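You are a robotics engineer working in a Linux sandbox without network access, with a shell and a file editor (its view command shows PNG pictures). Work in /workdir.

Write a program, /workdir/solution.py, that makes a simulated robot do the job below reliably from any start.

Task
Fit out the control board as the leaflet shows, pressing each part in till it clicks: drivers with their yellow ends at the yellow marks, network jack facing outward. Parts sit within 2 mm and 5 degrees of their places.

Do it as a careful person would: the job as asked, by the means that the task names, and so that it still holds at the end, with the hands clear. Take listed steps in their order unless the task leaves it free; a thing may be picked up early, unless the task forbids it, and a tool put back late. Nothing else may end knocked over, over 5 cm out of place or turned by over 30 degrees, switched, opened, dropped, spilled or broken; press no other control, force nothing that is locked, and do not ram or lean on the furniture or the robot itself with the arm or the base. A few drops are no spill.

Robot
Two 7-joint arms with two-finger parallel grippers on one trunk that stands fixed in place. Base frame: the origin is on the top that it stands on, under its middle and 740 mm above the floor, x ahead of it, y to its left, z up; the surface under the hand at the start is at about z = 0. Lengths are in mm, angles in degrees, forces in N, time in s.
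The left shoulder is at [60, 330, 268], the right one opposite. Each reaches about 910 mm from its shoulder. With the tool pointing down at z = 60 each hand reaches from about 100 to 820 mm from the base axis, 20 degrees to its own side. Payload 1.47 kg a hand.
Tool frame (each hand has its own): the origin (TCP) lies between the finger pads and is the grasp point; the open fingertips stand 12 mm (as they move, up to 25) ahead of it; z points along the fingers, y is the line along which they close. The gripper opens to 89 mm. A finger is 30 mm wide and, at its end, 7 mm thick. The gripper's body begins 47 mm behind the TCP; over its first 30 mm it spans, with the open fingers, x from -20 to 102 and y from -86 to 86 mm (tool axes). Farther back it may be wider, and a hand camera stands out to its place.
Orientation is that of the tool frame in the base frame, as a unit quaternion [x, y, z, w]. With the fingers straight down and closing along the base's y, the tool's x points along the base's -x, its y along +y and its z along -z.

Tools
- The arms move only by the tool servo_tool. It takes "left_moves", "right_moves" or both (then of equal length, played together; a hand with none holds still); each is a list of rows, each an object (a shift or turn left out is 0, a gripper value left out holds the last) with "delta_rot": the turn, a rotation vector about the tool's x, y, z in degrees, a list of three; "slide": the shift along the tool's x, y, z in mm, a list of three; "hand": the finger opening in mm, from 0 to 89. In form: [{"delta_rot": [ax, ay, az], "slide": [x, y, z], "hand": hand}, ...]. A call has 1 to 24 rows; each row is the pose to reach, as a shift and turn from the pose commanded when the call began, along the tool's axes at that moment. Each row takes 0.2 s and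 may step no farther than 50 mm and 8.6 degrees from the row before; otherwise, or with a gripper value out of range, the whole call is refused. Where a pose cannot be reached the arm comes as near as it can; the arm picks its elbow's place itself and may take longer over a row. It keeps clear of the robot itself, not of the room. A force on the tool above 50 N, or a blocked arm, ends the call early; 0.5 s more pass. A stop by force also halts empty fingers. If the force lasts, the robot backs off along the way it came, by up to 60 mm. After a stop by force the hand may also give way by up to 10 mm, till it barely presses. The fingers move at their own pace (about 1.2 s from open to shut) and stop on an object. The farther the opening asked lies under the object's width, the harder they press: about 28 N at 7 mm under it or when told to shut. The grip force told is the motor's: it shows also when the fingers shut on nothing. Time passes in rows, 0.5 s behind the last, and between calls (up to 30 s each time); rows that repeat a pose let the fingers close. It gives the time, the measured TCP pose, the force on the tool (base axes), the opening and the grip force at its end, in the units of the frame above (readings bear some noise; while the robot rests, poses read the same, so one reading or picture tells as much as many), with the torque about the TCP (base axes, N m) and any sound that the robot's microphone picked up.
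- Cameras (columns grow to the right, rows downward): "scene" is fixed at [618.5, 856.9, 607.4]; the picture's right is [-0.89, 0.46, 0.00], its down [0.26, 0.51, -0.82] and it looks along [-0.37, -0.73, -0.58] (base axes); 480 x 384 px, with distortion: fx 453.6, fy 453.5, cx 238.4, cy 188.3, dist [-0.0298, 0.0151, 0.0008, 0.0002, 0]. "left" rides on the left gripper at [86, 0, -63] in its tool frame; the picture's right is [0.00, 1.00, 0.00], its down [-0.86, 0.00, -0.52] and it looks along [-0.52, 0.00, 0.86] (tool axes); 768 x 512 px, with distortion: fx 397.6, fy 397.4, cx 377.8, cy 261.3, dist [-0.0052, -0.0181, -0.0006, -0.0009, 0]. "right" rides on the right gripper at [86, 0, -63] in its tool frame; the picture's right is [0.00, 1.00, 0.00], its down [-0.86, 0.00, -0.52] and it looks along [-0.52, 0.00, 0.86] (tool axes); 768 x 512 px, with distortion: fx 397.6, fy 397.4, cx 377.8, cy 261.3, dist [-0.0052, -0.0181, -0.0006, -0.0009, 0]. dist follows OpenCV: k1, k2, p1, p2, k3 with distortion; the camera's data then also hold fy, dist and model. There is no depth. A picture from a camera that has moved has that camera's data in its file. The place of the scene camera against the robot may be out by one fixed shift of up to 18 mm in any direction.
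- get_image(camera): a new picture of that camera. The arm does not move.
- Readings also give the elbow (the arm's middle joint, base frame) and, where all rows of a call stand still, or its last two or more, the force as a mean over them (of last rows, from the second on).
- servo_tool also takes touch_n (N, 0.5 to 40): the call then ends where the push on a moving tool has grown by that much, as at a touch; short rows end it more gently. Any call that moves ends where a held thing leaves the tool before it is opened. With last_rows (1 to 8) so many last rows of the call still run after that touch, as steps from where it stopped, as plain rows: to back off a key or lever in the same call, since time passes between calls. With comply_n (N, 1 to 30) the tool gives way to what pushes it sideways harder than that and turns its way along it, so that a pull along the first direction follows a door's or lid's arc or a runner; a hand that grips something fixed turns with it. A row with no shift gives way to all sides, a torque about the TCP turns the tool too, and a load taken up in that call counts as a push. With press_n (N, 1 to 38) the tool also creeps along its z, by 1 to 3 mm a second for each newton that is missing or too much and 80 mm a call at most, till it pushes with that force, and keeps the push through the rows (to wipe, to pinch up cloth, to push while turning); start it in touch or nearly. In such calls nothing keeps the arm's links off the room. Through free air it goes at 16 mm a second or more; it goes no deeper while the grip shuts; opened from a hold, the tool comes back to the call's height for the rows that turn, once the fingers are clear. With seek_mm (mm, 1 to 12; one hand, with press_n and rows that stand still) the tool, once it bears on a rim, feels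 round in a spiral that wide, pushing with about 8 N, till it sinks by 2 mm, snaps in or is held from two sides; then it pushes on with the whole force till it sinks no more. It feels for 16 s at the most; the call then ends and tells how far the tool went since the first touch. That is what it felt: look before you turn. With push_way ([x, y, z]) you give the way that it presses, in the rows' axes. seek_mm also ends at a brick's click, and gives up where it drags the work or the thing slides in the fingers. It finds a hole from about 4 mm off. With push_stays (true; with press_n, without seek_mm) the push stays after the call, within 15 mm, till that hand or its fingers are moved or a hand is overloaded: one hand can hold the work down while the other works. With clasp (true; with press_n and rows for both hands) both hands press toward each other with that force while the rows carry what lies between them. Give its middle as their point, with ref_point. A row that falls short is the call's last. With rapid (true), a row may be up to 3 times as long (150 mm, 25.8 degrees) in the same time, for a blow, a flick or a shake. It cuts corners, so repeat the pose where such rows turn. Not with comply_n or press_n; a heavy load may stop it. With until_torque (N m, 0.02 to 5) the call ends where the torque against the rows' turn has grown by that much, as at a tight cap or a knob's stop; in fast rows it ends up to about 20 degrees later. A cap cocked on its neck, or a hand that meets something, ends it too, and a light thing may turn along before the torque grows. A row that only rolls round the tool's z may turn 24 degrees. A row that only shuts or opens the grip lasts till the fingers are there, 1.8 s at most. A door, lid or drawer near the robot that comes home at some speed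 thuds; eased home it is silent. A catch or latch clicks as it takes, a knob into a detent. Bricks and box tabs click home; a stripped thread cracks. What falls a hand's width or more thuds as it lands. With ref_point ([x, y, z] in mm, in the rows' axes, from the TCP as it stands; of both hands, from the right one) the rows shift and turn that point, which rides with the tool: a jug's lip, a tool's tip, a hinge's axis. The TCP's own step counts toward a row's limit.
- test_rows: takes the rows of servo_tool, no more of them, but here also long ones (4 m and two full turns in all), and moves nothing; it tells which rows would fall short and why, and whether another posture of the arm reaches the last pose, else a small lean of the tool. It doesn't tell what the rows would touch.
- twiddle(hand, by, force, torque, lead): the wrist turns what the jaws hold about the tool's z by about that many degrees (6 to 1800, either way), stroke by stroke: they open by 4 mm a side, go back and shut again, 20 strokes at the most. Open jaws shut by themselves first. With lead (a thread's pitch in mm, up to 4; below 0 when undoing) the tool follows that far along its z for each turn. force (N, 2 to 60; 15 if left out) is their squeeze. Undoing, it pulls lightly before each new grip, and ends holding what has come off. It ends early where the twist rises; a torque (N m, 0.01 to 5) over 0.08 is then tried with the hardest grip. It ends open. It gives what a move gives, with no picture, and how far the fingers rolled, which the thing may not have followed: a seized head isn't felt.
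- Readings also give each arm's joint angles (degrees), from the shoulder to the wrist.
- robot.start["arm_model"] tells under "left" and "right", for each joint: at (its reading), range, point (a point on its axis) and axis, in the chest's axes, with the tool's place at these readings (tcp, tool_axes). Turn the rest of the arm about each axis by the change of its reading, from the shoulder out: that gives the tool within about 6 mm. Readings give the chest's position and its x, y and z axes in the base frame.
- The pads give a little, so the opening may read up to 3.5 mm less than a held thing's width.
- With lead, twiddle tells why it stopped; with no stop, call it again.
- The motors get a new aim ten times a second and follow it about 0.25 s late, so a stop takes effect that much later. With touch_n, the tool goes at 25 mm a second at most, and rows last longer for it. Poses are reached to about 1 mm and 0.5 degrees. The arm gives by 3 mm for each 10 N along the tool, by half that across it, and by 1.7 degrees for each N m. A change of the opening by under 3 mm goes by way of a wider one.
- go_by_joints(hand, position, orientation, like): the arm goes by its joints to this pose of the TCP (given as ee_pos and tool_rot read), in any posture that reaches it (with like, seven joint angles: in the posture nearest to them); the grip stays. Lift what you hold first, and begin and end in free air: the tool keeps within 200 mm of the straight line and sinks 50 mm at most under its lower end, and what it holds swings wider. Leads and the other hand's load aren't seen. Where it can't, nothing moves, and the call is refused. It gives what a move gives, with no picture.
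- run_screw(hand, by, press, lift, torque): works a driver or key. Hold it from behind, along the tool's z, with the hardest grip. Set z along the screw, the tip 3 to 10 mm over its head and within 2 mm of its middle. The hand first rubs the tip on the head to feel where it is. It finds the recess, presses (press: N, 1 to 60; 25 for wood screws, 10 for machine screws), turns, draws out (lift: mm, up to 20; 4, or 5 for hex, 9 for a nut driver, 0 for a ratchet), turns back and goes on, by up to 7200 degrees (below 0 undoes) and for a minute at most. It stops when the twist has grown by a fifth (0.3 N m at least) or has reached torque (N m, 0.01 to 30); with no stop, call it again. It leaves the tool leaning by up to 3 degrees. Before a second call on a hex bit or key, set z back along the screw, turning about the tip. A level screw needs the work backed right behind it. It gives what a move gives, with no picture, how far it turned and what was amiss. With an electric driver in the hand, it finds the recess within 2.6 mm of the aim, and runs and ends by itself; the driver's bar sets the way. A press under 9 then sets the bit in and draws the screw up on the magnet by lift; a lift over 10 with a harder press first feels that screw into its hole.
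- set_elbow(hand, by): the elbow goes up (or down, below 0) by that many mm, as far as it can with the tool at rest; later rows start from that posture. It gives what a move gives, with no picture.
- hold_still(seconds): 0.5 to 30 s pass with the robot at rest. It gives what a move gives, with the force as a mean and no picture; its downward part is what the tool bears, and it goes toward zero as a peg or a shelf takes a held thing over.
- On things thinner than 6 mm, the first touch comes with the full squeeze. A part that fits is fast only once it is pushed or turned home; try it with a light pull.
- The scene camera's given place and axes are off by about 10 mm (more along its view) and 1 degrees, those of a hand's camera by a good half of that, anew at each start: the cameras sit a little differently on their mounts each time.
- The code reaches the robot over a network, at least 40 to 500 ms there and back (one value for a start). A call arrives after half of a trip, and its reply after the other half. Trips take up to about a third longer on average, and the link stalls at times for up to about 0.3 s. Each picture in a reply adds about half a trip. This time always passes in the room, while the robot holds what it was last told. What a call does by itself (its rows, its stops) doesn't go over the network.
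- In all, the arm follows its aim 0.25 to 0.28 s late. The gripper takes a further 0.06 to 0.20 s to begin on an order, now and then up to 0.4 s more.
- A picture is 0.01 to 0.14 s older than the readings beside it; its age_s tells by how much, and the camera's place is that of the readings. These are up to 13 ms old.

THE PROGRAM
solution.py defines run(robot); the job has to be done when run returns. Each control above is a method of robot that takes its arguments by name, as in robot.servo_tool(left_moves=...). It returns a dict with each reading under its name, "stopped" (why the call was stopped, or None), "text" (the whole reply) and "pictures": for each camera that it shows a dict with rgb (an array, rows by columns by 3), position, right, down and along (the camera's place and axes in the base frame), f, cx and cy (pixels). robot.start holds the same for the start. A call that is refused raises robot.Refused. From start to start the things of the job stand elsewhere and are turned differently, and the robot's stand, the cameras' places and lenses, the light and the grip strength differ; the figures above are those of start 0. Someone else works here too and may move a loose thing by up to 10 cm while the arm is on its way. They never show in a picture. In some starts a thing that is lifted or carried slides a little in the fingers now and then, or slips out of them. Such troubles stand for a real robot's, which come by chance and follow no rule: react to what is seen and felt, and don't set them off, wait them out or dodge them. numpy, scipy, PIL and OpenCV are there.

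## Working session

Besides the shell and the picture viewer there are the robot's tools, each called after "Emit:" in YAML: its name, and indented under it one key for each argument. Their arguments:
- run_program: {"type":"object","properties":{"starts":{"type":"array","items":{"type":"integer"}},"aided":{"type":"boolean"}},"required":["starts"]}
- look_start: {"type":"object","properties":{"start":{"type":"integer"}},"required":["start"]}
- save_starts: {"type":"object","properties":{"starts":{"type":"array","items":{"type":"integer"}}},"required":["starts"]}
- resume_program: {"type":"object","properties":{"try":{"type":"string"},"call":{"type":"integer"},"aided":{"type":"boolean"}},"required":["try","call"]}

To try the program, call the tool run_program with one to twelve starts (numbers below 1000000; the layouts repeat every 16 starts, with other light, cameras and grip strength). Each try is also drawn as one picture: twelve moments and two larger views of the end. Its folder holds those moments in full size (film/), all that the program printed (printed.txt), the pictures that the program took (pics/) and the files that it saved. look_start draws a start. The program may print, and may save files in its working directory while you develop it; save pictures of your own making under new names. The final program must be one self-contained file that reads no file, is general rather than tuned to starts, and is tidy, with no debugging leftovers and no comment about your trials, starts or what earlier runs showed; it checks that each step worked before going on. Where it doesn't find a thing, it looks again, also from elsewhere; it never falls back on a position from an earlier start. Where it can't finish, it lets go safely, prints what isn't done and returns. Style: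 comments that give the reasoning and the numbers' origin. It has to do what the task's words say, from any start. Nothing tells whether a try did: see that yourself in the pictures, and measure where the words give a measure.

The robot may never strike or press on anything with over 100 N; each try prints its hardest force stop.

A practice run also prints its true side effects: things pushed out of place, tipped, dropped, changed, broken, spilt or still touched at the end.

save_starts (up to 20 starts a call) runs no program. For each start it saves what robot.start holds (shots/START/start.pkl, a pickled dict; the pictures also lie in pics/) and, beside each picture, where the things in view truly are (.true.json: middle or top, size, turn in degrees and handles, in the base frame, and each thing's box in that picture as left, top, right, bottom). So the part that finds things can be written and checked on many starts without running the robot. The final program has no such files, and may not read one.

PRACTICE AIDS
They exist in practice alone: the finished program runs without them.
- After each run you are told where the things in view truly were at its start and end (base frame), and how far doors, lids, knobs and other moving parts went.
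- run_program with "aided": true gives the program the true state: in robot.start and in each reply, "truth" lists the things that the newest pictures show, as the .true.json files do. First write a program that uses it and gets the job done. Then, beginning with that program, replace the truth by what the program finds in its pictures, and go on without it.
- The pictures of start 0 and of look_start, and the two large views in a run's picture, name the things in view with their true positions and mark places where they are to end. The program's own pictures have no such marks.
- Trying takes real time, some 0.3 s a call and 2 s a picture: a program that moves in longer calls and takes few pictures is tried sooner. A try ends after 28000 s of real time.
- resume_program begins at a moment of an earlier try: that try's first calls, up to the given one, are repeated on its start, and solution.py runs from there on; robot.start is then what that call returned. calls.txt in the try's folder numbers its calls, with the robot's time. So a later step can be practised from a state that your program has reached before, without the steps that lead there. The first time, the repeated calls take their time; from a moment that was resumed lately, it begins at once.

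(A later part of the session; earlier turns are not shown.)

```bash
cd /workdir; cat src/motion.py
```

```text
from g import *

# ---------------------------------------------------------------------------------------------------------------------
# The arms. The robot does not keep clear of the room, nor one hand of the other, so all moves are checked here.
# ---------------------------------------------------------------------------------------------------------------------

BACK = Pose([0, 0, -55])  # from a grasp to where the hand waits, its fingers well clear of the part
LIFT = 45 * UP  # takes a part from the bench over the fitted ones, whose tops are at 42 mm
LOW = block(-2000, 2000, -2000, 2000, 0, 24)  # free moves stay above what may lie unseen on the bench


class Trouble(Exception):
    """A step did not work out."""


class NoWay(Trouble):
    """A move could not be planned; nothing has moved for it."""


def facing(heading, pitch=0.0):
    """Tool axes with the fingers down, leaning toward the heading by the pitch."""
    return turn([0, 0, heading]) @ turn([0, -pitch, 0]) @ np.diag([-1.0, 1.0, -1.0])


def tip(opening):
    """How far the fingertips are ahead of the TCP: they swing on 55 mm links, from 25 mm (at 16 mm open) to 12."""
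    return np.sqrt(55 ** 2 - (opening / 2 - 8) ** 2) - 29.8


FINGERS, PALM, IN_SIGHT = np.s_[:6], np.s_[6:], np.s_[:-2]  # of a hand's solids; the last two are its own camera


@cache
def hand_solids(opening, shut=None, margin=0.0):
    """A hand in the tool frame; with `shut`, all the room that the fingers sweep in closing to that width.

    The fingers are 30 mm wide and thicken from the tip in three stages; then come their links, the body, its plug
    and the camera on its bracket, as the data sheet and photos of the other hand give them.
    """
    inner, outer, front = (shut or opening) / 2, opening / 2, tip(max(shut or opening, 16))
    fingers = [block(-15 - margin, 15 + margin, side * inner, side * (outer + thick + margin), front - far, front - near)
               for side in (-1, 1) for near, far, thick in ((0, 5, 8), (5, 14, 10.5), (14, 38, 13))]
    links = [rod((0, side * (outer + 12), front - 40), (0, side * (outer + 32), front - 68), 14) for side in (-1, 1)]
    return np.array(fingers + links + [block(-22, 22, -38, 38, -165, -62, 16), block(-55, -33, -20, 20, -125, -80, 3),
                                       block(72, 108, -19, 19, -105, -62, 3), rod((35, 0, -122), (85, 0, -92), 10)])


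class Chain:
    """An arm's joints and links, from the robot's own model of it. Postures q come in stacks."""

    def __init__(self, model, chest):
        self.at = np.radians(model['at'])
        # 5 degrees short of the stops, and with elbow and wrist bent: straight ones have no defined way to move.
        self.limits = np.radians(model['range']).T + np.radians([[5], [-5]])
        self.limits[0, [3, 5]] = np.radians([38, 14])
        self.points, self.axes = np.array(model['point']) + chest, unit(model['axis'])
        tool_axes = Rotation.from_matrix(np.array(model['tool_axes']).T).as_matrix()
        self.tool = Pose(np.array(model['tcp']) + chest, tool_axes)
        self.crosses = np.array([np.cross(np.eye(3), axis) for axis in self.axes])
        # The column that it stands on, then (joint before it, solid) for shoulder, upper arm, elbow, forearm, wrist
        # and flange. The radii enclose the housings.
        P, A, z = self.points, self.axes, self.tool.R[:, 2]
        x, y = P[0, :2]
        self.column = np.array([rod((x, y, 0), P[0], 52), block(x - 45, x + 45, y - 45, y + 45, -20, -8, 22)])
        self.links = [(1, rod(P[1] - 70 * A[1], P[1] + 70 * A[1], 60)), (2, rod(P[1], P[2], 58)),
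                      (3, rod(P[3] - 50 * A[3], P[3] + 50 * A[3], 58)), (3, rod(P[3], P[4], 70)),
                      (5, rod(P[5] - 45 * A[5], P[5] + 45 * A[5], 50)), (5, rod(P[6] - 30 * z, P[6] - 105 * z, 48))]

    def frames(self, q):
        """(R, p) by which what follows each joint has moved from the model's posture; last, the tool's pose."""
        R, p, out = np.tile(np.eye(3), (len(q), 1, 1)), np.zeros((len(q), 3)), []
        for angle, K, point in zip((q - self.at).T, self.crosses, self.points):
            on_axis = R @ point + p
            R = R @ (np.eye(3) + np.sin(angle)[:, None, None] * K + (1 - np.cos(angle))[:, None, None] * (K @ K))
            p = on_axis - R @ point
            out.append((R, p))
        return out + [(R @ self.tool.R, R @ self.tool.p + p)]

    def poses(self, q):
        return [Pose(p, R) for R, p in zip(*self.frames(np.atleast_2d(q))[-1])]

    def solve(self, poses, seed=None):
        """Postures for tool poses by damped least squares, NaN where there is none. The third joint keeps its seed."""
        goal_p, goal_R = np.array([pose.p for pose in poses]), np.array([pose.R for pose in poses])
        if seed is None:  # elbow up, hand down, turned toward where the wrist will be, 215 mm behind the TCP
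            wrist = goal_p - 215 * goal_R[:, :, 2] - self.points[0]
            q = np.tile([0, 0, 0, 1.7, 0, 1.4, 0], (len(poses), 1))
            q[:, 0] = np.arctan2(wrist[:, 1], wrist[:, 0]) * self.axes[0, 2]
        else:
            q = np.array(np.broadcast_to(seed, (len(poses), 7)))
        todo = np.arange(len(q))
        for _ in range(30):  # 300 mm, about a link's length, weigh as much as a radian
            frames = self.frames(q[todo])
            R, p = frames[-1]
            miss = np.c_[(goal_p[todo] - p) / 300, Rotation.from_matrix(goal_R[todo] @ R.transpose(0, 2, 1)).as_rotvec()]
            axes = np.stack([F @ axis for (F, _), axis in zip(frames, self.axes)], 1)
            points = np.stack([F @ point + t for (F, t), point in zip(frames, self.points)], 1)
            J = np.concatenate([np.cross(axes, p[:, None] - points) / 300, axes], 2)
            J[:, 2] = 0
            step = np.linalg.solve(J @ J.transpose(0, 2, 1) + 1e-3 * np.eye(7), J @ miss[:, :, None])[..., 0]
            new = q[todo] + step / np.maximum(1, np.abs(step[:, :6]).max(1, keepdims=True) / 0.5)
            new[:, :6] = np.clip(new[:, :6], *self.limits[:, :6])
            q[todo] = new
            todo = todo[np.abs(miss).max(1) > 1e-3]
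            if not len(todo):
                break
        if seed is None:
            q[:, 6] = (q[:, 6] + np.pi) % (2 * np.pi) - np.pi
        q[todo] = np.nan
        q[np.abs(q[:, 6]) > self.limits[1, 6]] = np.nan
        return q

    def solids(self, q, hand):
        frames = self.frames(np.atleast_2d(q))
        links = [carried(solid, *frames[k]) for k, solid in self.links]
        return np.concatenate(links + [carried(hand, *frames[-1])], 1)


class Arm:
    """One arm: its readings, the pose last commanded (aim), its load and how it holds that (grasp)."""

    def __init__(self, robot, side, scene, parking):
        self.robot, self.side, self.scene, self.parking = robot, side, scene, np.radians(parking)
        self.chain = Chain(robot.start['arm_model'][side], np.array(robot.start['chest position']))
        self.other = self.load = self.grasp = self.table = None
        self.clicked = False
        self.read(robot.start)
        self.aim = self.pose
        self.camera, self.mount = self.pose.inv() * View(robot.start['pictures'][side]).told, Pose()

    def read(self, reply):
        place, rotation, joints, self.force, opening = (np.array(reply[f'{self.side}_{name}'], float) for name in (
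            'ee_pos', 'tool_rot', 'joint angles', 'ft_force', 'grip_width'))
        self.pose, self.q = Pose(place, Rotation.from_quat(rotation).as_matrix()), np.radians(joints)
        self.opening, self.stopped = float(opening), reply.get('stopped')
        self.clicked = self.clicked or any(sound in reply['text'] for sound in ('snap', 'click'))
        if self.load:
            self.load.pose = self.pose * self.grasp.pose.inv()

    def hand(self):
        """The hand's solids with its load."""
        solids = hand_solids(round(self.opening))
        return np.vstack([solids, placed(self.load.shape.bulk, self.grasp.pose.inv())]) if self.load else solids

    def body(self, q=None, hand=None):
        q, hand = self.q if q is None else q, self.hand() if hand is None else hand
        return np.vstack([self.chain.column, self.chain.solids(q, hand)[0]])

    def surroundings(self, without=()):
        """What is in the way once the other arm is parked."""
        return np.vstack([self.scene.obstacles(without), self.other.body(self.other.parking, hand_solids(60))])

    def room_for(self, q, obstacles, hand=None):
        """Each posture's gap to the obstacles, and that of wrist and hand to the arm's own column and upper arm."""
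        q = np.atleast_2d(q)
        gaps, solved = np.full(len(q), -np.inf), np.isfinite(q[:, 0])
        if solved.any():
            solids = self.chain.solids(q[solved], self.hand() if hand is None else hand)
            own = np.concatenate([solids[:, :2], np.tile(self.chain.column, (len(solids), 1, 1))], 1)
            gaps[solved] = np.minimum(clearance(solids, obstacles), clearance(solids[:, 4:], own))
        return gaps

    # Moves of the tool

    def send(self, poses, opening=None, **options):
        """Plays the poses as rows, 24 to a call; False if something stopped the hand."""
        for first in range(0, len(poses), 24):
            batch, rows = poses[first:first + 24], []
            for pose in batch:
                step = self.aim.inv() * pose
                rows.append({'slide': step.p.tolist(), 'delta_rot': step.since(Pose())[3:].tolist()})
                if opening is not None:
                    rows[-1]['hand'] = float(np.clip(opening, 0, 89))
            self.read(self.robot.servo_tool(**{f'{self.side}_moves': rows}, **options))
            self.aim = self.pose if self.stopped else batch[-1]
            if self.stopped:
                return False
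        return True

    def slide(self, goal, step=30.0, **options):
        """Straight to the goal, in rows within the limits of 50 mm and 8.6 degrees; False if something stopped it."""
        change = goal.since(self.aim)
        length = np.linalg.norm(change[:3])
        n = int(max(1, np.ceil(length / step), np.ceil(np.linalg.norm(change[3:]) / 8)))
        shares = np.arange(1, n + 1) / n
        if 'touch_n' in options and length > 4:  # a stop takes 0.25 s to act, so the last 3 mm go at 1 mm a row
            shares = np.r_[shares * (1 - 3 / length), 1 - np.array([2, 1, 0]) / length]
        return self.send([self.aim.moved(change * share) for share in shares], **options)

    def check(self, goal):
        if self.stopped or np.linalg.norm(self.pose.p - goal.p) > 5:
            self.aim = self.pose
            raise Trouble(f"the {self.side} hand did not arrive: {self.stopped or 'it fell short'}")

    def line(self, goal, **options):
        """Straight to the goal, which it has to reach. Poses are met to 1 mm; a hand 2.5 mm off is sent the rest."""
        for _ in range(3):
            if not self.slide(goal, **options) or np.linalg.norm(self.pose.p - goal.p) < 2.5:
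                break
            self.aim = self.pose
        self.check(goal)

    def settle(self, goal, within, **options):
        """The same, then closer by the readings. Part of each miss is scatter, so only two thirds are made up."""
        self.line(goal, **options)
        for _ in range(5):
            miss = self.pose.since(goal)
            if np.linalg.norm(miss[:3]) < within and np.linalg.norm(miss[3:]) < 0.4:
                break
            self.aim = self.aim.moved(0.65 * miss)
            self.send([goal, goal], **options)
            self.check(goal)

    def seek(self, force):
        """Presses straight down, feeling for the socket; returns how far the hand sank."""
        before = self.pose.p[2]
        if self.send([self.aim] * 3, press_n=force, seek_mm=4, push_way=(-self.aim.R[2]).tolist()):
            # The aim has crept down too, and lies deeper by the arm's give of 0.3 mm a newton.
            self.aim = self.aim.moved(UP * (self.pose.p[2] - self.aim.p[2] - 0.3 * self.force[2]))
        return before - self.pose.p[2]

    def grip(self, opening):
        self.send([self.aim] * 2, opening)

    def let_go(self, opening):
        """Opens only as far as there is room, and backs off."""
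        if self.load:
            self.load.held, self.load = self.other.load is self.load, None
        self.grip(opening)
        self.line(self.aim * BACK)

    def pinches(self, grasp):
        """Whether the opening fits the grasp; the pads give by up to 3.5 mm."""
        return max(grasp.width - 4, 0.5) < self.opening < grasp.width + 2

    def check_load(self):
        if not self.pinches(self.grasp):
            raise Trouble(f'the {self.load.kind.name} slipped out')

    # Moves by the joints: these keep the elbow where the model has it, as rows do not.

    def between(self, a, b):
        """Postures from one to the other, in steps of 12 mm and 5 degrees of the tool at most."""
        poses = self.chain.poses(np.linspace(a, b, 9))
        steps = np.array([after.since(before) for before, after in zip(poses, poses[1:])])
        n = 8 * max(np.linalg.norm(steps[:, :3], axis=1).max() / 12, np.linalg.norm(steps[:, 3:], axis=1).max() / 5)
        return np.linspace(a, b, int(n) + 2)

    def detours(self, goal):
        """Postures to go by: drawn up, in or back from either end, and folded high over the bench."""
        nodes = []
        for q in (self.q, goal):
            pose = self.chain.poses(q)[0]
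            inward = unit((self.chain.points[0] - pose.p) * [1, 1, 0])
            shifts = [inward * back + UP * up for up, back in ((40, 0), (120, 0), (240, 0), (120, 100), (240, 150))]
            shifts += [-70 * pose.R[:, 2], -150 * pose.R[:, 2]]
            nodes += list(self.chain.solve([pose.moved(shift) for shift in shifts], q))
        for base, roll in product((self.q[0], goal[0], (self.q[0] + goal[0]) / 2), (self.q[6], goal[6])):
            for shoulder, elbow in ((-30, 115), (-10, 80), (-45, 95)):
                nodes.append(np.r_[base, np.radians([shoulder, 0, elbow, 0, 180 - elbow - shoulder]), roll])
        return np.array(nodes)

    def route(self, goal):
        """The corners of a way that keeps 8 mm clear of everything, or nearly as clear as its ends are."""
        if np.isnan(goal).any():
            raise NoWay(f'the {self.side} arm does not reach there')
        obstacles = np.vstack([self.scene.obstacles(), self.other.body(), LOW])
        need = np.clip(self.room_for([self.q, goal], obstacles).min() - 1.0, 0.0, 8.0)

        def free(a, b):
            return self.room_for(self.between(a, b), obstacles).min() > need

        if free(self.q, goal):
            return [goal]
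        nodes = self.detours(goal)
        nodes = np.vstack([self.q, goal, nodes[self.room_for(nodes, obstacles) > need]])
        # The wrist's joints sweep less room, and each corner costs a little. Only the best way's legs are checked.
        cost = np.linalg.norm((nodes[:, None] - nodes) * [1, 1, 1, 1, 0.5, 0.5, 0.3], axis=2) + 0.2
        checked = set()
        while True:
            total, before = dijkstra(cost, indices=0, return_predecessors=True)
            if np.isinf(total[1]):
                raise NoWay(f'the {self.side} arm finds no clear way')
            way = [1]
            while way[0]:
                way.insert(0, before[way[0]])
            for leg in zip(way, way[1:]):
                if leg not in checked and not free(*nodes[list(leg)]):
                    cost[leg] = cost[leg[::-1]] = np.inf
                    break
                checked.add(leg)
            else:
                return list(nodes[way[1:]])

    def swing(self, q):
        """One leg. The robot keeps within 200 mm of the straight line, so a leg that bulges by 130 is halved."""
        halfway = (self.q + q) / 2
        middle, pose = self.chain.poses([halfway, q])
        chord = self.pose.p - pose.p
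        if np.linalg.norm(np.cross(middle.p - pose.p, chord)) > 130 * np.linalg.norm(chord) + 1:
            self.swing(halfway)
            return self.swing(q)
        try:
            self.read(self.robot.go_by_joints(hand=self.side, position=pose.p.tolist(), like=np.degrees(q).tolist(),
                                              orientation=Rotation.from_matrix(pose.R).as_quat().tolist()))
            self.aim = pose
        except self.robot.Refused:  # a long leg is halved, a short one played as rows
            log('refused', pose, np.degrees(q - self.q).round())
            if np.abs(q - self.q).max() > 1.0:
                self.swing(halfway)
                return self.swing(q)
            self.send(self.chain.poses(self.between(self.q, q)[1:]))
        self.check(pose)

    def travel(self, goal):
        for corner in self.route(goal):
            self.swing(corner)

    def parked(self):
        return np.abs(self.q - self.parking).max() < 0.3

    def park(self):
        if not self.parked():
            self.travel(self.parking)

    def go(self, goal):
        """Travels with the other arm parked; if this one bars the other's way, it parks first."""
        try:
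            self.other.park()
        except NoWay:
            self.park()
            self.other.park()
        self.travel(goal)
```

```bash
cd /workdir; cat src/scene.py
```

```text
from vision import *
from motion import *

# ---------------------------------------------------------------------------------------------------------------------
# What is known of the bench
# ---------------------------------------------------------------------------------------------------------------------

# From afar, parts of one colour can't be told apart. Each family has its kinds with their telling material, the least
# area (mm2) and contrast of a patch worth a closer look, and the height of a part's middle over what it lies on.
Family = namedtuple('Family', 'kinds area contrast height')
FAMILIES = [Family({RED_DRIVER: RED, RED_FUSE: RED}, 25, 0.2, 9),
            Family({BLUE_DRIVER: BLUE, NETWORK_MODULE: NAVY, BLUE_FUSE: SKY}, 30, 0.2, 9),
            Family({TERMINAL_BLOCK: GREEN}, 85, 0.2, 11),
            Family({FUSE_COVER: SMOKE, NETWORK_MODULE: SHINY}, 280, 0.09, 15)]
# Cosines from the vertical between which a sight line is of use: flatter than 55 degrees things hide each other,
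# steeper than 16 the lamps' glare washes out the colours.
FLATTEST, STEEPEST = 0.57, 0.96


class Hint:
    """A place to look at more closely, with how well its colour fits each kind and from how far it was seen."""

    def __init__(self, middle, family, fits, distance):
        self.middle, self.family, self.fits, self.distance = middle, family, fits, distance


class Thing:
    """A part whose pose is known."""

    def __init__(self, kind, pose):
        self.kind, self.shape, self.pose, self.seated, self.held = kind, kind.shape, pose, False, False

    @property
    def middle(self):
        return self.pose(self.shape.middle)

    @property
    def floor(self):
        return self.pose(self.shape.corners)[:, 2].min()


def in_view(points, camera, solids):
    """Which points a hand camera shows well, inside the middle 85 % or so of its picture."""
    x, y, z = camera.inv()(points).T
    steepness = unit(camera.p - points)[:, 2]
    good = (np.abs(x) < 0.85 * z) & (np.abs(y) < 0.55 * z) & (steepness > FLATTEST + 0.05) & (steepness < STEEPEST)
    if len(solids):
        good[good] = ~hidden(points[good], camera.p, solids)
    return good


def alike(a, b, within):
    return a.family is b.family and apart(a.middle, b.middle) < within


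def shrunk(mask, size):
    return cv2.erode(mask.view(np.uint8), np.ones((size, size))) > 0


class Scene:
    """The fixtures' poses, the parts found, the hints still open or dismissed, and the places not yet seen."""

    def __init__(self):
        self.board = self.sheet = self.rack = None
        self.things, self.hints, self.dismissed, self.unseen = [], [], [], np.zeros((0, 3))

    def loose(self):
        return [thing for thing in self.things if not thing.seated and not thing.held]

    def fitted(self):
        return [thing for thing in self.things if thing.seated]

    def furniture(self):
        """(solids, material) of the bench, which comes first, the wall and the leaflet."""
        if self.board is None:
            return [(block(-2000, 2000, -2000, 2000, -100, 0), TABLE)]
        bench = Pose(self.board.p * [1, 1, 0], self.board.R)
        items = [(placed(BENCH, bench), TABLE), (placed(WALL, bench), UNKNOWN)]
        if self.sheet:
            items += [(placed(SHEET.solids, self.sheet), PAPER), (placed(EASEL, self.sheet * LEANING.inv()), UNKNOWN)]
        return items

    def shapes(self, without):
        """(shape, pose, part or None) of what is on the bench, but for the given parts and fixtures."""
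        fixtures = ((BOARD, self.board), (PARTS_RACK, self.rack))
        return ([(shape, pose, None) for shape, pose in fixtures if pose and shape not in without]
                + [(thing.shape, thing.pose, thing) for thing in self.things if thing not in without])

    def contents(self, without=()):
        """The solids that a camera sees, with the material of each and the part that it belongs to."""
        items = [(np.reshape(solids, (-1, 16)), material, None) for solids, material in self.furniture()]
        items += [(placed(shape.solids, pose), shape.material, thing) for shape, pose, thing in self.shapes(without)]
        return (np.vstack([solids for solids, _, _ in items]),
                np.concatenate([np.broadcast_to(material, len(solids)) for solids, material, _ in items]),
                [thing for solids, _, thing in items for _ in solids])

    def look(self, photo, without=()):
        return Look(photo, *self.contents(without))

    def obstacles(self, without=(), fine=False):
        """The solids to keep clear of, the bench first: a box for each thing, or all its pieces if `fine`."""
        solids = [solids for solids, _ in self.furniture()] + [TRUNK]
        if self.sheet is None:  # it may stand anywhere ahead, and is 265 mm high
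            solids.append(block(230, 2000, -2000, 2000, 0, 275))
        solids += [placed(shape.solids if fine else shape.bulk, pose)
                   for shape, pose, thing in self.shapes(without) if not (thing and thing.held)]
        for x, y, z in (hint.middle for hint in self.hints):  # 40 mm across hold the largest part
            solids.append(block(x - 12, x + 12, y - 12, y + 12, 0, z + 12, 8))
        return np.vstack(solids)

    def on_board(self, point, margin=0):
        return (np.abs(self.board.inv()(point)[:2]) < BOARD.hi[1, :2] + margin).all()

    def over_pcb(self, point):
        return (np.abs(self.board.inv()(point)[:2]) < BOARD.hi[0, :2] - 3).all()

    def on_bench(self, points):
        """Short of the bench's rim and the wall, and not behind the robot, where others keep their things."""
        return (np.abs(self.board.inv()(points)[..., :2]) < (540, 340)).all(-1) & (points[..., 0] > -50)

    def pinned(self, thing):
        """Whether some of the part is caught under the PCB, so that it can't be lifted where it is."""
        lifted = placed(thing.shape.solids, thing.pose.moved(3 * UP))
        return clearance(lifted[None], placed(BOARD.solids[0], self.board))[0] < 0

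    def entry(self, thing, seat):
        """How far over its seat a part begins to meet what is there."""
        lifts = np.arange(0, 30, 0.5)
        bulks = shifted(placed(thing.shape.bulk, seat), np.outer(lifts, UP))
        return lifts[np.argmax(clearance(bulks, self.obstacles([thing], fine=True), 1.0) > 0)]

    def cells(self, radius):
        """Points over the bench round the board, about a part's size apart."""
        steps = np.arange(-radius, radius + 1, 30)
        points = self.board([(x, y, 12) for x in steps for y in steps])
        return points[self.on_bench(points) & (apart(points, self.board.p) < radius)]

    # The fixtures and the cameras

    def place_board(self, looks, pose):
        """The board near a pose; the slack is that of a camera not yet calibrated."""
        pose = search_turns(BOARD, looks, pose.R[None], pose, (5, 5, 5, 0.5, 0.5, 1))
        return Match(BOARD, looks, pose, (10, 10, 10, 2, 2, 2), (6, 4, 3, 2, 1.5))

    @staticmethod
    def is_board(match):
        """Half of its edges are found, and half of its 24000 mm2 are in view."""
        return match.support > 0.5 and match.area > 12000

    def find_board(self, photo):
        """Tries the board every way round on the photo's greenest place."""
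        looks = [self.look(photo, [BOARD])]
        green = cv2.blur(np.float32(photo.fits(PCB) - photo.fits(UNKNOWN) > 0.5), (61, 61))
        y, x = np.unravel_index(green.argmax(), green.shape)
        R = yaws(np.arange(0, 360, 0.5))
        scatter = np.random.default_rng(0).normal(size=(len(R), 3)) * [25, 25, 0]
        pose = search(BOARD, looks, R, photo.on_level([x, y], PCB_TOP) + BOARD.middle + scatter, (20, 20, 3, 0, 0, 8))
        match = max((self.place_board(looks, pose * way) for way in (Pose(), HALF_TURN)), key=lambda m: m.support)
        log('board', match)
        if self.is_board(match):
            self.board = Pose([*match.pose.p[:2], PCB_TOP], laid(BOARD, match.pose.R)[0])

    def find_fixture(self, shape, photos, standing, angles):
        """Tries a large plain thing all over the bench, turned from the board by a range of angles."""
        looks, chance = [self.look(photo, [shape]) for photo in photos], np.random.default_rng(0)
        R = yaws(chance.uniform(*angles, 2500)) @ self.board.R @ standing.R
        p = self.board(chance.uniform((-400, -250, 0), (400, 380, 0), (len(R), 3)))
        p[:, 2] = standing(shape.middle)[2]
        pose = search(shape, looks, R, p, (20, 20, 0, 0, 0, 8))
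        ways = yaws([0, 90 if shape is PARTS_RACK else 0])  # the rack is nearly square
        pose = search_turns(shape, looks, pose.R @ ways, pose, (4, 4, 0, 0, 0, 2))
        match = Match(shape, looks, pose, (5, 5, 0.1, 0.05, 0.05, 3), (6, 4, 3, 2))
        log('fixture', match)
        return match.pose if match.score > 0.4 * match.area > 1500 else None

    def find_fixtures(self, photos):
        self.sheet = None  # or its easel would hide it
        self.sheet = self.find_fixture(SHEET, photos, LEANING, (-35, 35))
        self.rack = self.find_fixture(PARTS_RACK, photos, Pose(), (0, 90))

    def calibrate(self, arms, shots):
        """Finds how both cameras sit and where the board is, so that all (arm, photo) agree on the board.

        Returns for each arm how many of its photos showed the board.
        """
        sightings = []
        for arm, photo in shots:
            match = self.place_board([self.look(photo, [BOARD])], self.board)
            if self.is_board(match):
                # Neighbouring edges err together, so the fit's spread is doubled; the readings' noise comes on top.
                spread = 4 * np.linalg.inv(match.information) + np.diag(np.square([0.15, 0.15, 0.2, 0.04, 0.04, 0.04]))
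                sightings.append((arm, photo.told, photo.pose.inv() * match.pose, np.linalg.inv(spread)))
        # The mounts are off by some 8 mm and 1 degree; the board lies level at its known height.
        sigma = np.array([8, 8, 8, 1, 1, 1] * 2 + [50, 50, 0.01, 0.001, 0.001, 10])
        for robust in (False, False, True, True, True):
            H, g = np.diag(sigma ** -2), np.zeros(18)
            g[:12] = -np.concatenate([arm.mount.since(Pose()) for arm in arms]) / sigma[:12] ** 2
            for arm, told, in_camera, weight in sightings:
                k, camera = 6 * arms.index(arm), told * arm.mount
                seen = camera * in_camera
                miss, J = seen.since(self.board), np.c_[np.zeros((6, 12)), -np.eye(6)]
                J[:3, k:k + 3] = J[3:, k + 3:k + 6] = camera.R
                J[:3, k + 3:k + 6] = np.radians(np.cross(camera.R.T, seen.p - camera.p).T)
                weight = weight / (1 + robust * (miss @ weight @ miss) / 20)
                H, g = H + J.T @ weight @ J, g - J.T @ weight @ miss
            step = np.linalg.solve(H, g)
            for k, arm in enumerate(arms):
                arm.mount = arm.mount * Pose().moved(step[6 * k:6 * k + 6])
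            self.board = self.board.moved(step[12:])
        for arm, photo in shots:
            photo.pose = photo.told * arm.mount
        log('calibrated', len(sightings), len(shots), self.board, [arm.mount.since(Pose()) for arm in arms])
        return [sum(arm is who for who, *_ in sightings) for arm in arms]

    # The loose parts

    def spot_hints(self, look):
        """Patches that fit a part's colour much better than what is known to be there."""
        photo, found = look.photo, []
        plain = ~look.covered_by(self.things) & (look.material != UNKNOWN) & (look.material != PAPER)
        coloured = shrunk(plain, 7) & photo.stands_out()
        for family in FAMILIES:
            fits = {kind: photo.fits(material) for kind, material in family.kinds.items()}
            # Grey parts hardly stand out, and show only against the bare bench.
            where = shrunk(look.material == TABLE, 9) if FUSE_COVER in fits else coloured
            new = (np.max(list(fits.values()), 0) > look.fit + 0.45) & where
            new = cv2.morphologyEx(new.view(np.uint8), cv2.MORPH_OPEN, np.ones((2, 2)))
            count, labels = cv2.connectedComponents(cv2.dilate(new, np.ones((5, 5))))
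            ys, xs = np.nonzero(new)
            for y, x in ((ys[patch], xs[patch]) for patch in (labels[ys, xs] == k for k in range(1, count))):
                depth, ray = np.median(look.depth[y, x]), photo.rays([x.mean(), y.mean()])[0]
                area = len(y) * (depth / photo.lens[0]) ** 2  # up to a few parts side by side
                if family.area < area < 3500 and -ray[2] > FLATTEST and photo.contrast(y, x) > family.contrast:
                    middle = photo.pose.p + ray * (depth + family.height / ray[2])
                    if self.on_bench(middle):
                        found.append(Hint(middle, family, {kind: fit[y, x].mean() for kind, fit in fits.items()}, depth))
        return found

    def unexplained(self, hints):
        lying = [thing for thing in self.things if not thing.held]
        return [hint for hint in hints
                if not any(apart(hint.middle, thing.middle) < 0.8 * thing.shape.radius for thing in lying)
                and not any(alike(hint, old, 12) for old in self.dismissed)]

    def dismiss(self, hint):
        self.dismissed.append(hint)
        self.hints = self.unexplained(self.hints)

    def cross_off(self, photo):
        self.unseen = self.unseen[~in_view(self.unseen, photo.pose, np.vstack([self.contents()[0], photo.robot]))]

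    def lose(self, thing):
        """Its pose is no longer known; what is left is a hint to look there, even at what was dismissed nearby."""
        self.things = [other for other in self.things if other is not thing]
        family = next(family for family in FAMILIES if thing.kind in family.kinds)
        spot = thing.middle * [1, 1, 0] + UP * (family.height + PCB_TOP * self.on_board(thing.middle))
        self.hints.append(Hint(spot, family, {kind: float(kind is thing.kind) for kind in family.kinds}, np.inf))
        self.dismissed = [hint for hint in self.dismissed if apart(hint.middle, spot) > 60]

    def update(self, photo):
        """Forgets the parts and hints that a photo shows to be gone, and notes its new hints, which it returns."""
        look = self.look(photo)
        for thing in self.loose():
            pixels = look.covered_by([thing])
            if look.shows(thing.middle) and pixels.sum() > 60 and look.fit[pixels].mean() < 0.25:
                log('gone', thing.kind.name, thing.middle, look.fit[pixels].mean())
                self.things.remove(thing)
                return self.update(photo)
        self.cross_off(photo)
        found = self.unexplained(self.spot_hints(look))

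        def outdated(hint):
            """A view as near as the hint's own, or a close one, shows the place bare or gives a new hint for it."""
            sight = photo.pose.p - hint.middle
            if np.linalg.norm(sight) > max(hint.distance, 260) or not look.shows(hint.middle):
                return False
            x, y = photo.project(hint.middle).astype(int)
            bare = look.fit[y - 8:y + 9, x - 8:x + 9].mean() > 0.5 and FLATTEST < unit(sight)[2] < STEEPEST
            return bare or any(alike(hint, new, 22) for new in found)

        self.hints = [hint for hint in self.hints if not outdated(hint)]
        self.hints += [new for new in found if not any(alike(new, old, 22) for old in self.hints)]
        return found

    def identify(self, photos, spot, kinds):
        """Notes the part at a spot, if one of the kinds matches well and shows in each of the photos."""
        looks = [self.look(photo) for photo in photos]
        matches = {kind: locate(kind.shape, looks, spot) for kind in kinds}
        kind = max(kinds, key=lambda kind: matches[kind].score * (1 + matches[kind].support))
        match = matches[kind]
        log('identify', spot, kind.name, match)
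        each = [rate(kind.shape, [look], match.pose.R[None], match.pose(kind.shape.middle)[None]) for look in looks]
        in_each = all(score[0] >= 0.1 * area[0] and area[0] >= 25 for score, area in each)
        if match.score < 0.4 * match.area or match.support < 0.4 or not in_each:
            return False
        self.things.append(Thing(kind, right_way_round(kind, looks, match.pose)))
        self.hints = self.unexplained(self.hints)
        return True

    def confirm(self, thing, photo):
        """Whether a photo shows the thing in its place: within the task's 2 mm if fitted, and closer for a grasp."""
        match = Match(thing.shape, [self.look(photo, [thing])], thing.pose, (1.5, 1.5, 1.5, 3, 3, 3))
        moved = photo.project(match.pose(thing.shape.corners)) - photo.project(thing.pose(thing.shape.corners))
        off = np.linalg.norm(moved, axis=1).mean() * np.linalg.norm(thing.middle - photo.pose.p) / photo.lens[0]
        log('confirm', thing.kind.name, match.pose.since(thing.pose), 'off %.2f score %.0f area %.0f support %.2f' % (off, match.score, match.area, match.support))
        # The cover takes on the colour of what is behind it, so good edges will do for it.
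        coloured = match.score > 0.25 * match.area or (thing.kind is FUSE_COVER and match.support > 0.7)
        return off < (2.0 if thing.seated else 1.3) and match.area > 30 and match.support > 0.4 and coloured
```

```bash
cd /workdir; cat src/plan.py
```

```text
from scene import *

# ---------------------------------------------------------------------------------------------------------------------
# Planning. Ways of doing a thing are compared by costs: about 1 for each notable drawback, such as a shallow bite.
# ---------------------------------------------------------------------------------------------------------------------

# The tool's pose in the part's frame; the width between the pads, their area of contact (mm2), how deep the part lies
# between them, and how far that contact is off the part's axis. Grasps of one sort differ little.
Grasp = namedtuple('Grasp', 'pose width area bite lever sort')
# A grasp on a part in a place, with the fingers' spare room a side, the arm and its posture, and a level slide.
Hold = namedtuple('Hold', 'cost grasp place spare arm q way', defaults=(None, None, np.zeros(3)))
Plan = namedtuple('Plan', 'cost pick fitting')
LEANS = (0, -7, 7, -15, 15, -25, 25, -35, 35, -45, 45)
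SPARES = {2.0: 2.0, 3.0: 0.7, 4.0: 0.2, 5.0: 0.0}  # their costs; the hand meets a pose to about 1 mm
SIDES = (Pose(), HALF_TURN)  # the same grasp, with the camera on the one side or the other


@cache
def thickness(shape, axis):
    """Points on a 0.5 mm grid across an axis, and at each the part's two ends along the axis."""
    across = np.delete(range(3), axis)
    grid = np.array(list(product(*(np.arange(shape.lo[:, k].min() + 0.25, shape.hi[:, k].max(), 0.5) for k in across))))
    inside = ((grid[:, None] > shape.lo[:, across]) & (grid[:, None] < shape.hi[:, across])).all(2)
    grid, inside = grid[inside.any(1)], inside[inside.any(1)]
    return (np.insert(grid, axis, 0, 1), np.where(inside, shape.lo[:, axis], np.inf).min(1),
            np.where(inside, shape.hi[:, axis], -np.inf).max(1))


def pinches(shape, axis, z, offset, depths):
    """Grasps that close along an axis, the fingers pointing along z, set aside by an offset, their tips at depths."""
    cells, lo, hi = thickness(shape, axis)
    y = np.eye(3)[axis]
    x = np.cross(y, z)
    origin = (shape.middle @ x + offset) * x
    # The pads stop on the thickest spot that they cover or nearly cover, and touch what is within 0.8 mm of it.
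    inside = np.minimum(15 - np.abs((cells - origin) @ x), depths[:, None] - cells @ z)
    low, high = np.where(inside > -0.7, lo, np.inf).min(1), np.where(inside > -0.7, hi, -np.inf).max(1)
    touched = (inside > 0) & (lo < low[:, None] + 0.8) & (hi > high[:, None] - 0.8)
    bites, areas = (inside * touched).max(1), touched.sum(1) / 4
    for k in np.flatnonzero((bites > 1.6) & (areas > 7.5)):  # less would be lost in the errors of eye and hand
        width = round(high[k] - low[k], 1)
        pose = Pose(origin + (low[k] + high[k]) / 2 * y + (depths[k] - tip(max(width, 16))) * z, np.c_[x, y, z])
        lever = np.linalg.norm(cells[touched[k], :2].mean(0))
        yield Grasp(pose, width, areas[k], bites[k], lever, (axis, *z.round(2), round(offset / 8)))


def grasps(shape, pose, leans=LEANS, across=1.5, along=1.5):
    """The ways to take a part that lies so from within 50 degrees of above, the fingers 0.6 mm over its floor."""
    down, floor = -pose.R[2], pose(shape.corners)[:, 2].min() + 0.6
    for axis, y in enumerate(np.eye(3)):
        if abs(down @ y) > 0.75:
            continue
        for z in turn(np.outer(leans, y)) @ unit(down - (down @ y) * y):
            if down @ z <= 0.64:
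                continue
            x, nearest = np.cross(y, z), (shape.corners @ z).min()
            offsets = np.arange(15 + np.ptp(shape.corners @ x) / 2 - 3, 2, -across)  # down to 3 mm of overlap
            for offset in np.r_[0, offsets, -offsets]:
                lowest = (pose((shape.middle @ x + offset) * x + shape.middle * y)[2] - 15 * abs(down @ x)
                          - (shape.bulk[12 + axis] + 12) * abs(down @ y))  # the fingers' lowest corner at depth 0
                deepest = min((lowest - floor) / (down @ z), nearest + 14)
                if deepest > nearest + 1.6:
                    yield from pinches(shape, axis, z, offset, np.arange(deepest, nearest + 1.6, -along))


def tilt(tool):
    return np.degrees(np.arccos(np.clip(-tool.R[2, 2], -1, 1)))


def strain(q):
    """The cost of postures: a forearm rolled aside, an elbow or a wrist nearly straight."""
    return (0.3 * np.abs(q[..., 4]) + 2 * np.maximum(np.radians(75) - q[..., 3], 0)
            + 3 * np.maximum(np.radians(22) - q[..., 5], 0))


def pick_cost(grasp, lean):
    return 15 / min(grasp.area, 100) + 4 / min(grasp.bite, 8) + 0.025 * lean + 0.1 * abs(grasp.sort[-1])


def press_cost(grasp, lean):
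    """Pressing asks more of a grasp than carrying, and would twist a part that is held off its axis."""
    return 60 / min(grasp.area, 140) + 8 / min(grasp.bite, 10) + 0.08 * lean + 0.2 * grasp.lever


def best(items):
    return min(filter(None, items), key=lambda item: item.cost, default=None)


def best_of_each(items, sort):
    """The cheapest item of each sort, in the order of their costs."""
    chosen = {}
    for item in sorted(items, key=lambda item: item.cost):
        chosen.setdefault(sort(item), item)
    return list(chosen.values())


def hand_gaps(givers, taker, givers_part=FINGERS, takers_part=FINGERS):
    """The room between two hands on one part, each opened as far as it needs to come or go."""
    theirs = np.array([placed(hand_solids(grasp.width + 7, grasp.width)[givers_part], grasp.pose) for grasp in givers])
    return clearance(theirs, placed(hand_solids(taker.width + 8, taker.width)[takers_part], taker.pose), 6.0)


class Planner:
    def __init__(self, scene, arms):
        self.scene, self.arms, self.failures = scene, arms, []

    def fingered(self, options, thing, rating, sink=0.0):
        """For each (place, grasp) the hold with the most spare room, or None if the fingers have not 0.7 mm to spare.

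        `sink` is how much lower they may come while pressing.
        """
        tools = [place * grasp.pose for place, grasp in options]
        obstacles = self.scene.obstacles([thing], fine=True)[1:]  # the grasps themselves keep off the bench
        todo, holds = np.array([k for k, tool in enumerate(tools) if tilt(tool) < 51], int), [None] * len(options)
        for spare, cost in SPARES.items():
            if not len(todo):
                break
            hands = (hand_solids(options[k][1].width + 2 * spare, options[k][1].width, 0.5 * spare - 1) for k in todo)
            fingers = np.array([placed(hand[FINGERS], tools[k].moved(-sink * UP)) for hand, k in zip(hands, todo)])
            todo = todo[clearance(fingers, obstacles, 1.0) > 0.7]
            for k in todo:
                place, grasp = options[k]
                holds[k] = Hold(cost + rating(grasp, tilt(tools[k])), grasp, place, spare)
        return holds

    def reached(self, arm, holds, side, thing):
        """Each hold with the arm's posture, or None unless the arm gets there and away with 6 mm to spare."""
        if not holds:
            return []
        holds = [hold._replace(grasp=hold.grasp._replace(pose=hold.grasp.pose * side), arm=arm) for hold in holds]
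        tools, obstacles = [hold.place * hold.grasp.pose for hold in holds], arm.surroundings([thing])
        palm = hand_solids(max(hold.grasp.width + 2 * hold.spare for hold in holds))[PALM]
        q = arm.chain.solve(tools)
        room = arm.room_for(q, obstacles, palm)
        for away in (lambda k: tools[k] * BACK, lambda k: tools[k].moved(holds[k].way + LIFT),
                     lambda k: tools[k].moved(holds[k].way)):
            todo = np.flatnonzero(room > 6)
            if len(todo):
                postures = arm.chain.solve([away(k) for k in todo], q[todo])
                room[todo] = np.minimum(room[todo], arm.room_for(postures, obstacles, palm))
        todo, found = np.flatnonzero(room > 6), [None] * len(holds)
        if len(todo):
            # The robot itself may refuse to come within 35 mm of the other arm's column and shoulder.
            crowded = clearance(arm.chain.solids(q[todo], palm), arm.other.body(arm.other.parking)[:3], 40.0) < 35
            for k, cost in zip(todo, strain(q[todo]) + 15 / room[todo] - 0.5 + 3 * crowded):
                found[k] = holds[k]._replace(cost=holds[k].cost + cost + self.grudge(arm, tools[k]), q=q[k])
        return found

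    def reached_by_any(self, holds, thing):
        return [hold for arm, side in product(self.arms, SIDES) for hold in self.reached(arm, holds, side, thing) if hold]

    def grudge(self, arm, tool):
        """What has failed is tried again only for lack of a better way."""
        return 2.0 * sum(who is arm and apart(old.p, tool.p) < 30 and np.abs(old.R - tool.R).max() < 0.2
                         for who, old in self.failures)

    def picks(self, thing):
        """The holds on a part where it lies; for a pinned one, with the best slide that the fingers can follow."""
        options = [(thing.pose, grasp) for grasp in grasps(thing.shape, thing.pose)]
        holds = list(filter(None, self.fingered(options, thing, pick_cost)))
        if not holds or not self.scene.pinned(thing):
            return holds
        fingers = np.array([placed(hand_solids(hold.grasp.width)[FINGERS], hold.place * hold.grasp.pose) for hold in holds])
        obstacles, todo, found = self.scene.obstacles([thing], fine=True)[1:], np.arange(len(holds)), []
        for cost, way in self.exits(thing)[:8]:
            free = todo
            for shift in np.linspace(0, way, int(np.linalg.norm(way) / 4) + 2):
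                free = free[clearance(fingers[free] + np.pad(shift, (0, 13)), obstacles, 1.0) > 0.7]
            found += [holds[k]._replace(cost=holds[k].cost + cost, way=way) for k in free]
            todo = np.setdiff1d(todo, free)
        return found

    def exits(self, thing):
        """(cost, shift) of the straight, level slides that take a pinned part 4 mm clear of the PCB, best first."""
        board, bulk = placed(BOARD.solids, self.scene.board), placed(thing.shape.bulk, thing.pose)
        others = np.vstack([self.scene.obstacles([thing, BOARD], fine=True)[1:], board[2:]])
        steps, ways = np.arange(0, 200, 2.0), []
        for direction in yaws(range(0, 360, 5))[:, 0]:
            bulks = shifted(bulk, np.outer(steps, direction))
            end = np.argmax(clearance(bulks, board[:1], 5.0) > 4)
            room = clearance(bulks[:end + 1], others, 4.0)
            if room.min() > min(room[0] - 0.3, 0.7):  # it may be touching something to begin with
                ways.append((steps[end] / 100 + 1 - room.mean() / 4, direction * steps[end]))
        return sorted(ways, key=lambda way: way[0])

    def direct(self, thing, seat, picks):
        """The best plan with one grasp for both, firm and upright enough to press with."""
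        options = [(pick, way) for pick in picks for way in thing.kind.turns
                   if pick.grasp.area > 25 and tilt(seat * pick.grasp.pose) < 27]
        fittings = self.fingered([(seat * way, pick.grasp) for pick, way in options], thing, press_cost, sink=1.5)
        pairs = [Plan(pick.cost + fitting.cost, pick, fitting) for (pick, _), fitting in zip(options, fittings) if fitting]
        pairs = best_of_each(pairs, lambda pair: (pair.pick.grasp.sort, pair.fitting.place.R[0, 0]))
        plans = []
        for arm, side in product(self.arms, SIDES):  # the arm that is already out is preferred
            both = zip(self.reached(arm, [pair.pick for pair in pairs], side, thing),
                       self.reached(arm, [pair.fitting for pair in pairs], side, thing))
            plans += [Plan(pick.cost + fitting.cost + 0.2 * arm.parked(), pick, fitting)
                      for pick, fitting in both if pick and fitting]
        return best(plans)

    def handover(self, thing, seat, picks):
        """The best plan in which one hand picks the part up by a side or its pins and the other takes it by its top."""
        picks = best_of_each([pick for pick in picks if pick.grasp.pose.R[2, 2] > -0.6],
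                             lambda pick: (pick.grasp.sort, round(pick.grasp.pose.inv().p[0], 1)))
        if not picks:
            return None
        options = [(seat * way, grasp) for grasp in grasps(thing.shape, seat, leans=[0], across=6, along=0.8)
                   if grasp.area > 40 and grasp.bite > 4 and grasp.lever < 4 for way in thing.kind.turns]
        pairs = []
        for fitting in filter(None, self.fingered(options, thing, press_cost, sink=1.5)):
            gaps = hand_gaps([pick.grasp for pick in picks], fitting.grasp)
            pairs += [Plan(pick.cost + fitting.cost, pick, fitting) for pick, gap in zip(picks, gaps) if gap > 0.6]
        pairs = best_of_each(pairs, lambda pair: (pair.pick.grasp.sort[:-1], pair.fitting.grasp.sort[0],
                                                  pair.fitting.place.R[0, 0]))
        plans = []
        for arm in self.arms:
            givers = [self.reached(arm, [pair.pick for pair in pairs], side, thing) for side in SIDES]
            takers = [self.reached(arm.other, [pair.fitting for pair in pairs], side, thing) for side in SIDES]
            for pick, fitting in (both for one, other in product(givers, takers) for both in zip(one, other)):
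                if pick and fitting and all(hand_gaps([pick.grasp], fitting.grasp, *parts)[0] > 5
                                            for parts in ((PALM, np.s_[:]), (np.s_[:], PALM))):
                    plans.append(Plan(pick.cost + fitting.cost + 2, pick, fitting))  # 2 for the handover itself
        # Finding a place to meet is slow, so it is done once for each way that the hands stand to each other.
        plans = best_of_each(plans, lambda plan: (
            plan.pick.arm, *(plan.pick.grasp.pose.R.T @ plan.fitting.grasp.pose.R).round(2).ravel()))
        found = []
        for cost, pick, fitting in plans[:16]:
            if not found or cost < best(found).cost:
                found += [Plan(cost + more, pick, fitting) for more, _, _ in islice(self.meetings(pick, fitting, thing), 1)]
        return best(found)

    def meetings(self, pick, fitting, thing):
        """(cost, giver's posture, taker's posture) for passing a part, best first.

        They are drawn round the way in which each hand leans from its own side, low over bare bench so that a part
        that slips does not go far. Either hand must be able to back off with 22 mm to spare.
        """
        giver, taker, chance, n = pick.arm, fitting.arm, np.random.default_rng(0), 1500
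        a, b = pick.grasp.pose.R[:, 2], fitting.grasp.pose.R[:, 2]
        toward = unit(taker.chain.points[0] - giver.chain.points[0])
        level = Rotation.align_vectors([-UP, toward], [a + b, a - b])[0].as_matrix()
        spots = self.free_spots(self.scene.board.p, [thing])[:80]
        R = yaws(chance.uniform(-110, 110, n)) @ turn(chance.normal(size=(n, 3)) * [20, 20, 0]) @ level
        p = spots[chance.integers(len(spots), size=n)] + chance.uniform(60, 150, n)[:, None] * UP
        places, obstacles = list(map(Pose, p, R)), np.vstack([self.scene.obstacles([thing]), LOW])
        qa, qb = (hold.arm.chain.solve([place * hold.grasp.pose for place in places]) for hold in (pick, fitting))
        costs = strain(qa) + strain(qb) + (p[:, 2] - 60) / 200
        for k in np.argsort(costs)[:min(200, np.isfinite(costs).sum())]:
            sweeps = [np.vstack([q, hold.arm.chain.solve([places[k] * hold.grasp.pose * BACK], q)])
                      for hold, q in ((pick, qa[k]), (fitting, qb[k]))]
            rooms = (arm.room_for(mine, np.vstack([obstacles, arm.other.body(theirs[0], NOTHING)]), hand_solids(40))
                     for arm, mine, theirs in ((giver, *sweeps), (taker, *sweeps[::-1])))
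            if all(room.min() > 22 for room in rooms):
                yield costs[k], qa[k], qb[k]

    def fitting(self, thing, seat):
        """The best plan, or None if the part can't be fitted from where it lies. Below 8, no handover does better."""
        picks = self.picks(thing)
        plan = self.direct(thing, seat, picks)
        if plan is None or plan.cost > 8:
            plan = best([plan, self.handover(thing, seat, picks)])
        log('plan', thing.kind.name, plan and (round(plan[0], 1), show(plan[1]), show(plan[2])))
        return plan

    def free_spots(self, near, without):
        """Places with 100 mm of bare bench, first those that are near and where both arms work with ease."""
        spots = self.scene.cells(420) * [1, 1, 0]
        posts = shifted(block(-15, 15, -15, 15, 0, 100, 35), spots)
        spots = spots[clearance(posts, self.scene.obstacles(without)[1:], 5.0) > 0]
        reach = np.array([apart(spots, arm.chain.points[0]) for arm in self.arms])
        return spots[np.argsort(apart(spots, near) + 5 * np.abs(reach - np.clip(reach, 260, 560)).sum(0))]

    def set_down(self, arm, thing, grasp):
        """The best hold that puts a part on a free spot, so that it rests or else just as it hangs; or None."""
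        shape, spots = thing.shape, self.free_spots(thing.middle, [])[:8]
        hanging = facing(0) @ grasp.pose.R.T
        for ways in (rests(shape), [(hanging, -((shape.corners - shape.middle) @ hanging[2]).min())]):
            options = [(Pose(spot + (height + 0.6) * UP, yaw @ R) * Pose(-shape.middle), grasp)
                       for R, height in ways for spot in spots for yaw in yaws(range(0, 360, 30))]
            holds = list(filter(None, self.fingered(options, thing, lambda _, lean: 0.03 * lean)))
            if holds := list(filter(None, self.reached(arm, holds, Pose(), thing))):
                return min(holds, key=lambda hold: hold.cost + 0.2 * apart(spots, hold.place(shape.middle)).argmin())
        return None

    def shifting(self, thing):
        """(pick, set-down) that takes a part to a free spot, or None.

        A part pinned far in is only slid to the PCB's rim, where a better grasp has room; it has no set-down.
        """
        picks = self.reached_by_any(best_of_each(self.picks(thing), lambda pick: pick.grasp.sort), thing)
        for pick in sorted(picks, key=lambda pick: pick.cost)[:10]:
            inside = [shift for shift in np.linspace(0, pick.way, 50)
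                      if np.linalg.norm(shift) > 5 and self.scene.over_pcb(thing.middle + shift)]
            if inside:
                log('drag', thing.kind.name, show(pick), inside[-1])
                return pick._replace(way=inside[-1]), None
            if set_down := self.set_down(pick.arm, thing, pick.grasp):
                log('shift', thing.kind.name, show(pick), show(set_down))
                return pick, set_down
        return None

    def nudging(self, thing):
        """A push with the shut fingers that takes a part to where there is more room round it, or None."""
        obstacles = self.scene.obstacles([thing], fine=True)
        obstacles = obstacles[tops(obstacles) > thing.floor + 0.8]
        bulk, post = placed(thing.shape.bulk, thing.pose), rod(thing.middle, thing.middle + 110 * UP, 0)[None]
        holds = []
        # Either a finger's back (8 mm off the TCP) or both fingers' sides (15 mm) push, 1 mm over the part's floor.
        for heading, lean, (roll, front) in product(range(0, 360, 15), (0, 20, 35), ((0, 8), (90, 15))):
            edge = Pose([*thing.middle[:2], thing.floor + 1], self.scene.board.R @ facing(heading) @ turn([lean, 0, 0]))
            tool = edge * Pose([0, -front, -tip(16)], turn([0, 0, roll]))
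            fingers = placed(hand_solids(0)[FINGERS], tool)
            steps = np.outer(np.arange(0, 120, 2), unit(edge.R[:, 1] * [1, 1, 0]))
            behind = steps[np.argmax(clearance(shifted(fingers, -steps), bulk, 3.0) > 2)]
            part_gaps = clearance(shifted(bulk, steps), obstacles, 2.0)
            finger_gaps = clearance(shifted(fingers, steps - behind), obstacles, 2.0)
            free = np.cumprod((part_gaps > min(part_gaps[0] - 0.3, 0.5)) & (finger_gaps > 0.7))
            room = clearance(shifted(post, steps), obstacles, 70.0) * free
            if room.max() > room[0] + 3:
                grasp = Grasp(thing.pose.inv() * tool.moved(-behind), 0, 0, 0, 0, None)
                cost = 0.02 * lean + roll / 90 - room.max() / 20
                holds.append(Hold(cost, grasp, thing.pose, 0, way=steps[room.argmax()]))
        return best(self.reached_by_any(holds, thing))
#DEV


def show(hold):
    g = hold.grasp
    return '%s c%.1f w%.1f a%.0f b%.1f lev%.1f sp%.0f tilt%.0f tcp%s q%s %s' % (hold.arm.side[0], hold.cost, g.width, g.area, g.bite, g.lever, hold.spare, tilt(hold.place * g.pose), g.pose.p.round(1), np.degrees(hold.q).round(), hold.way.round() if hold.way.any() else '')
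```

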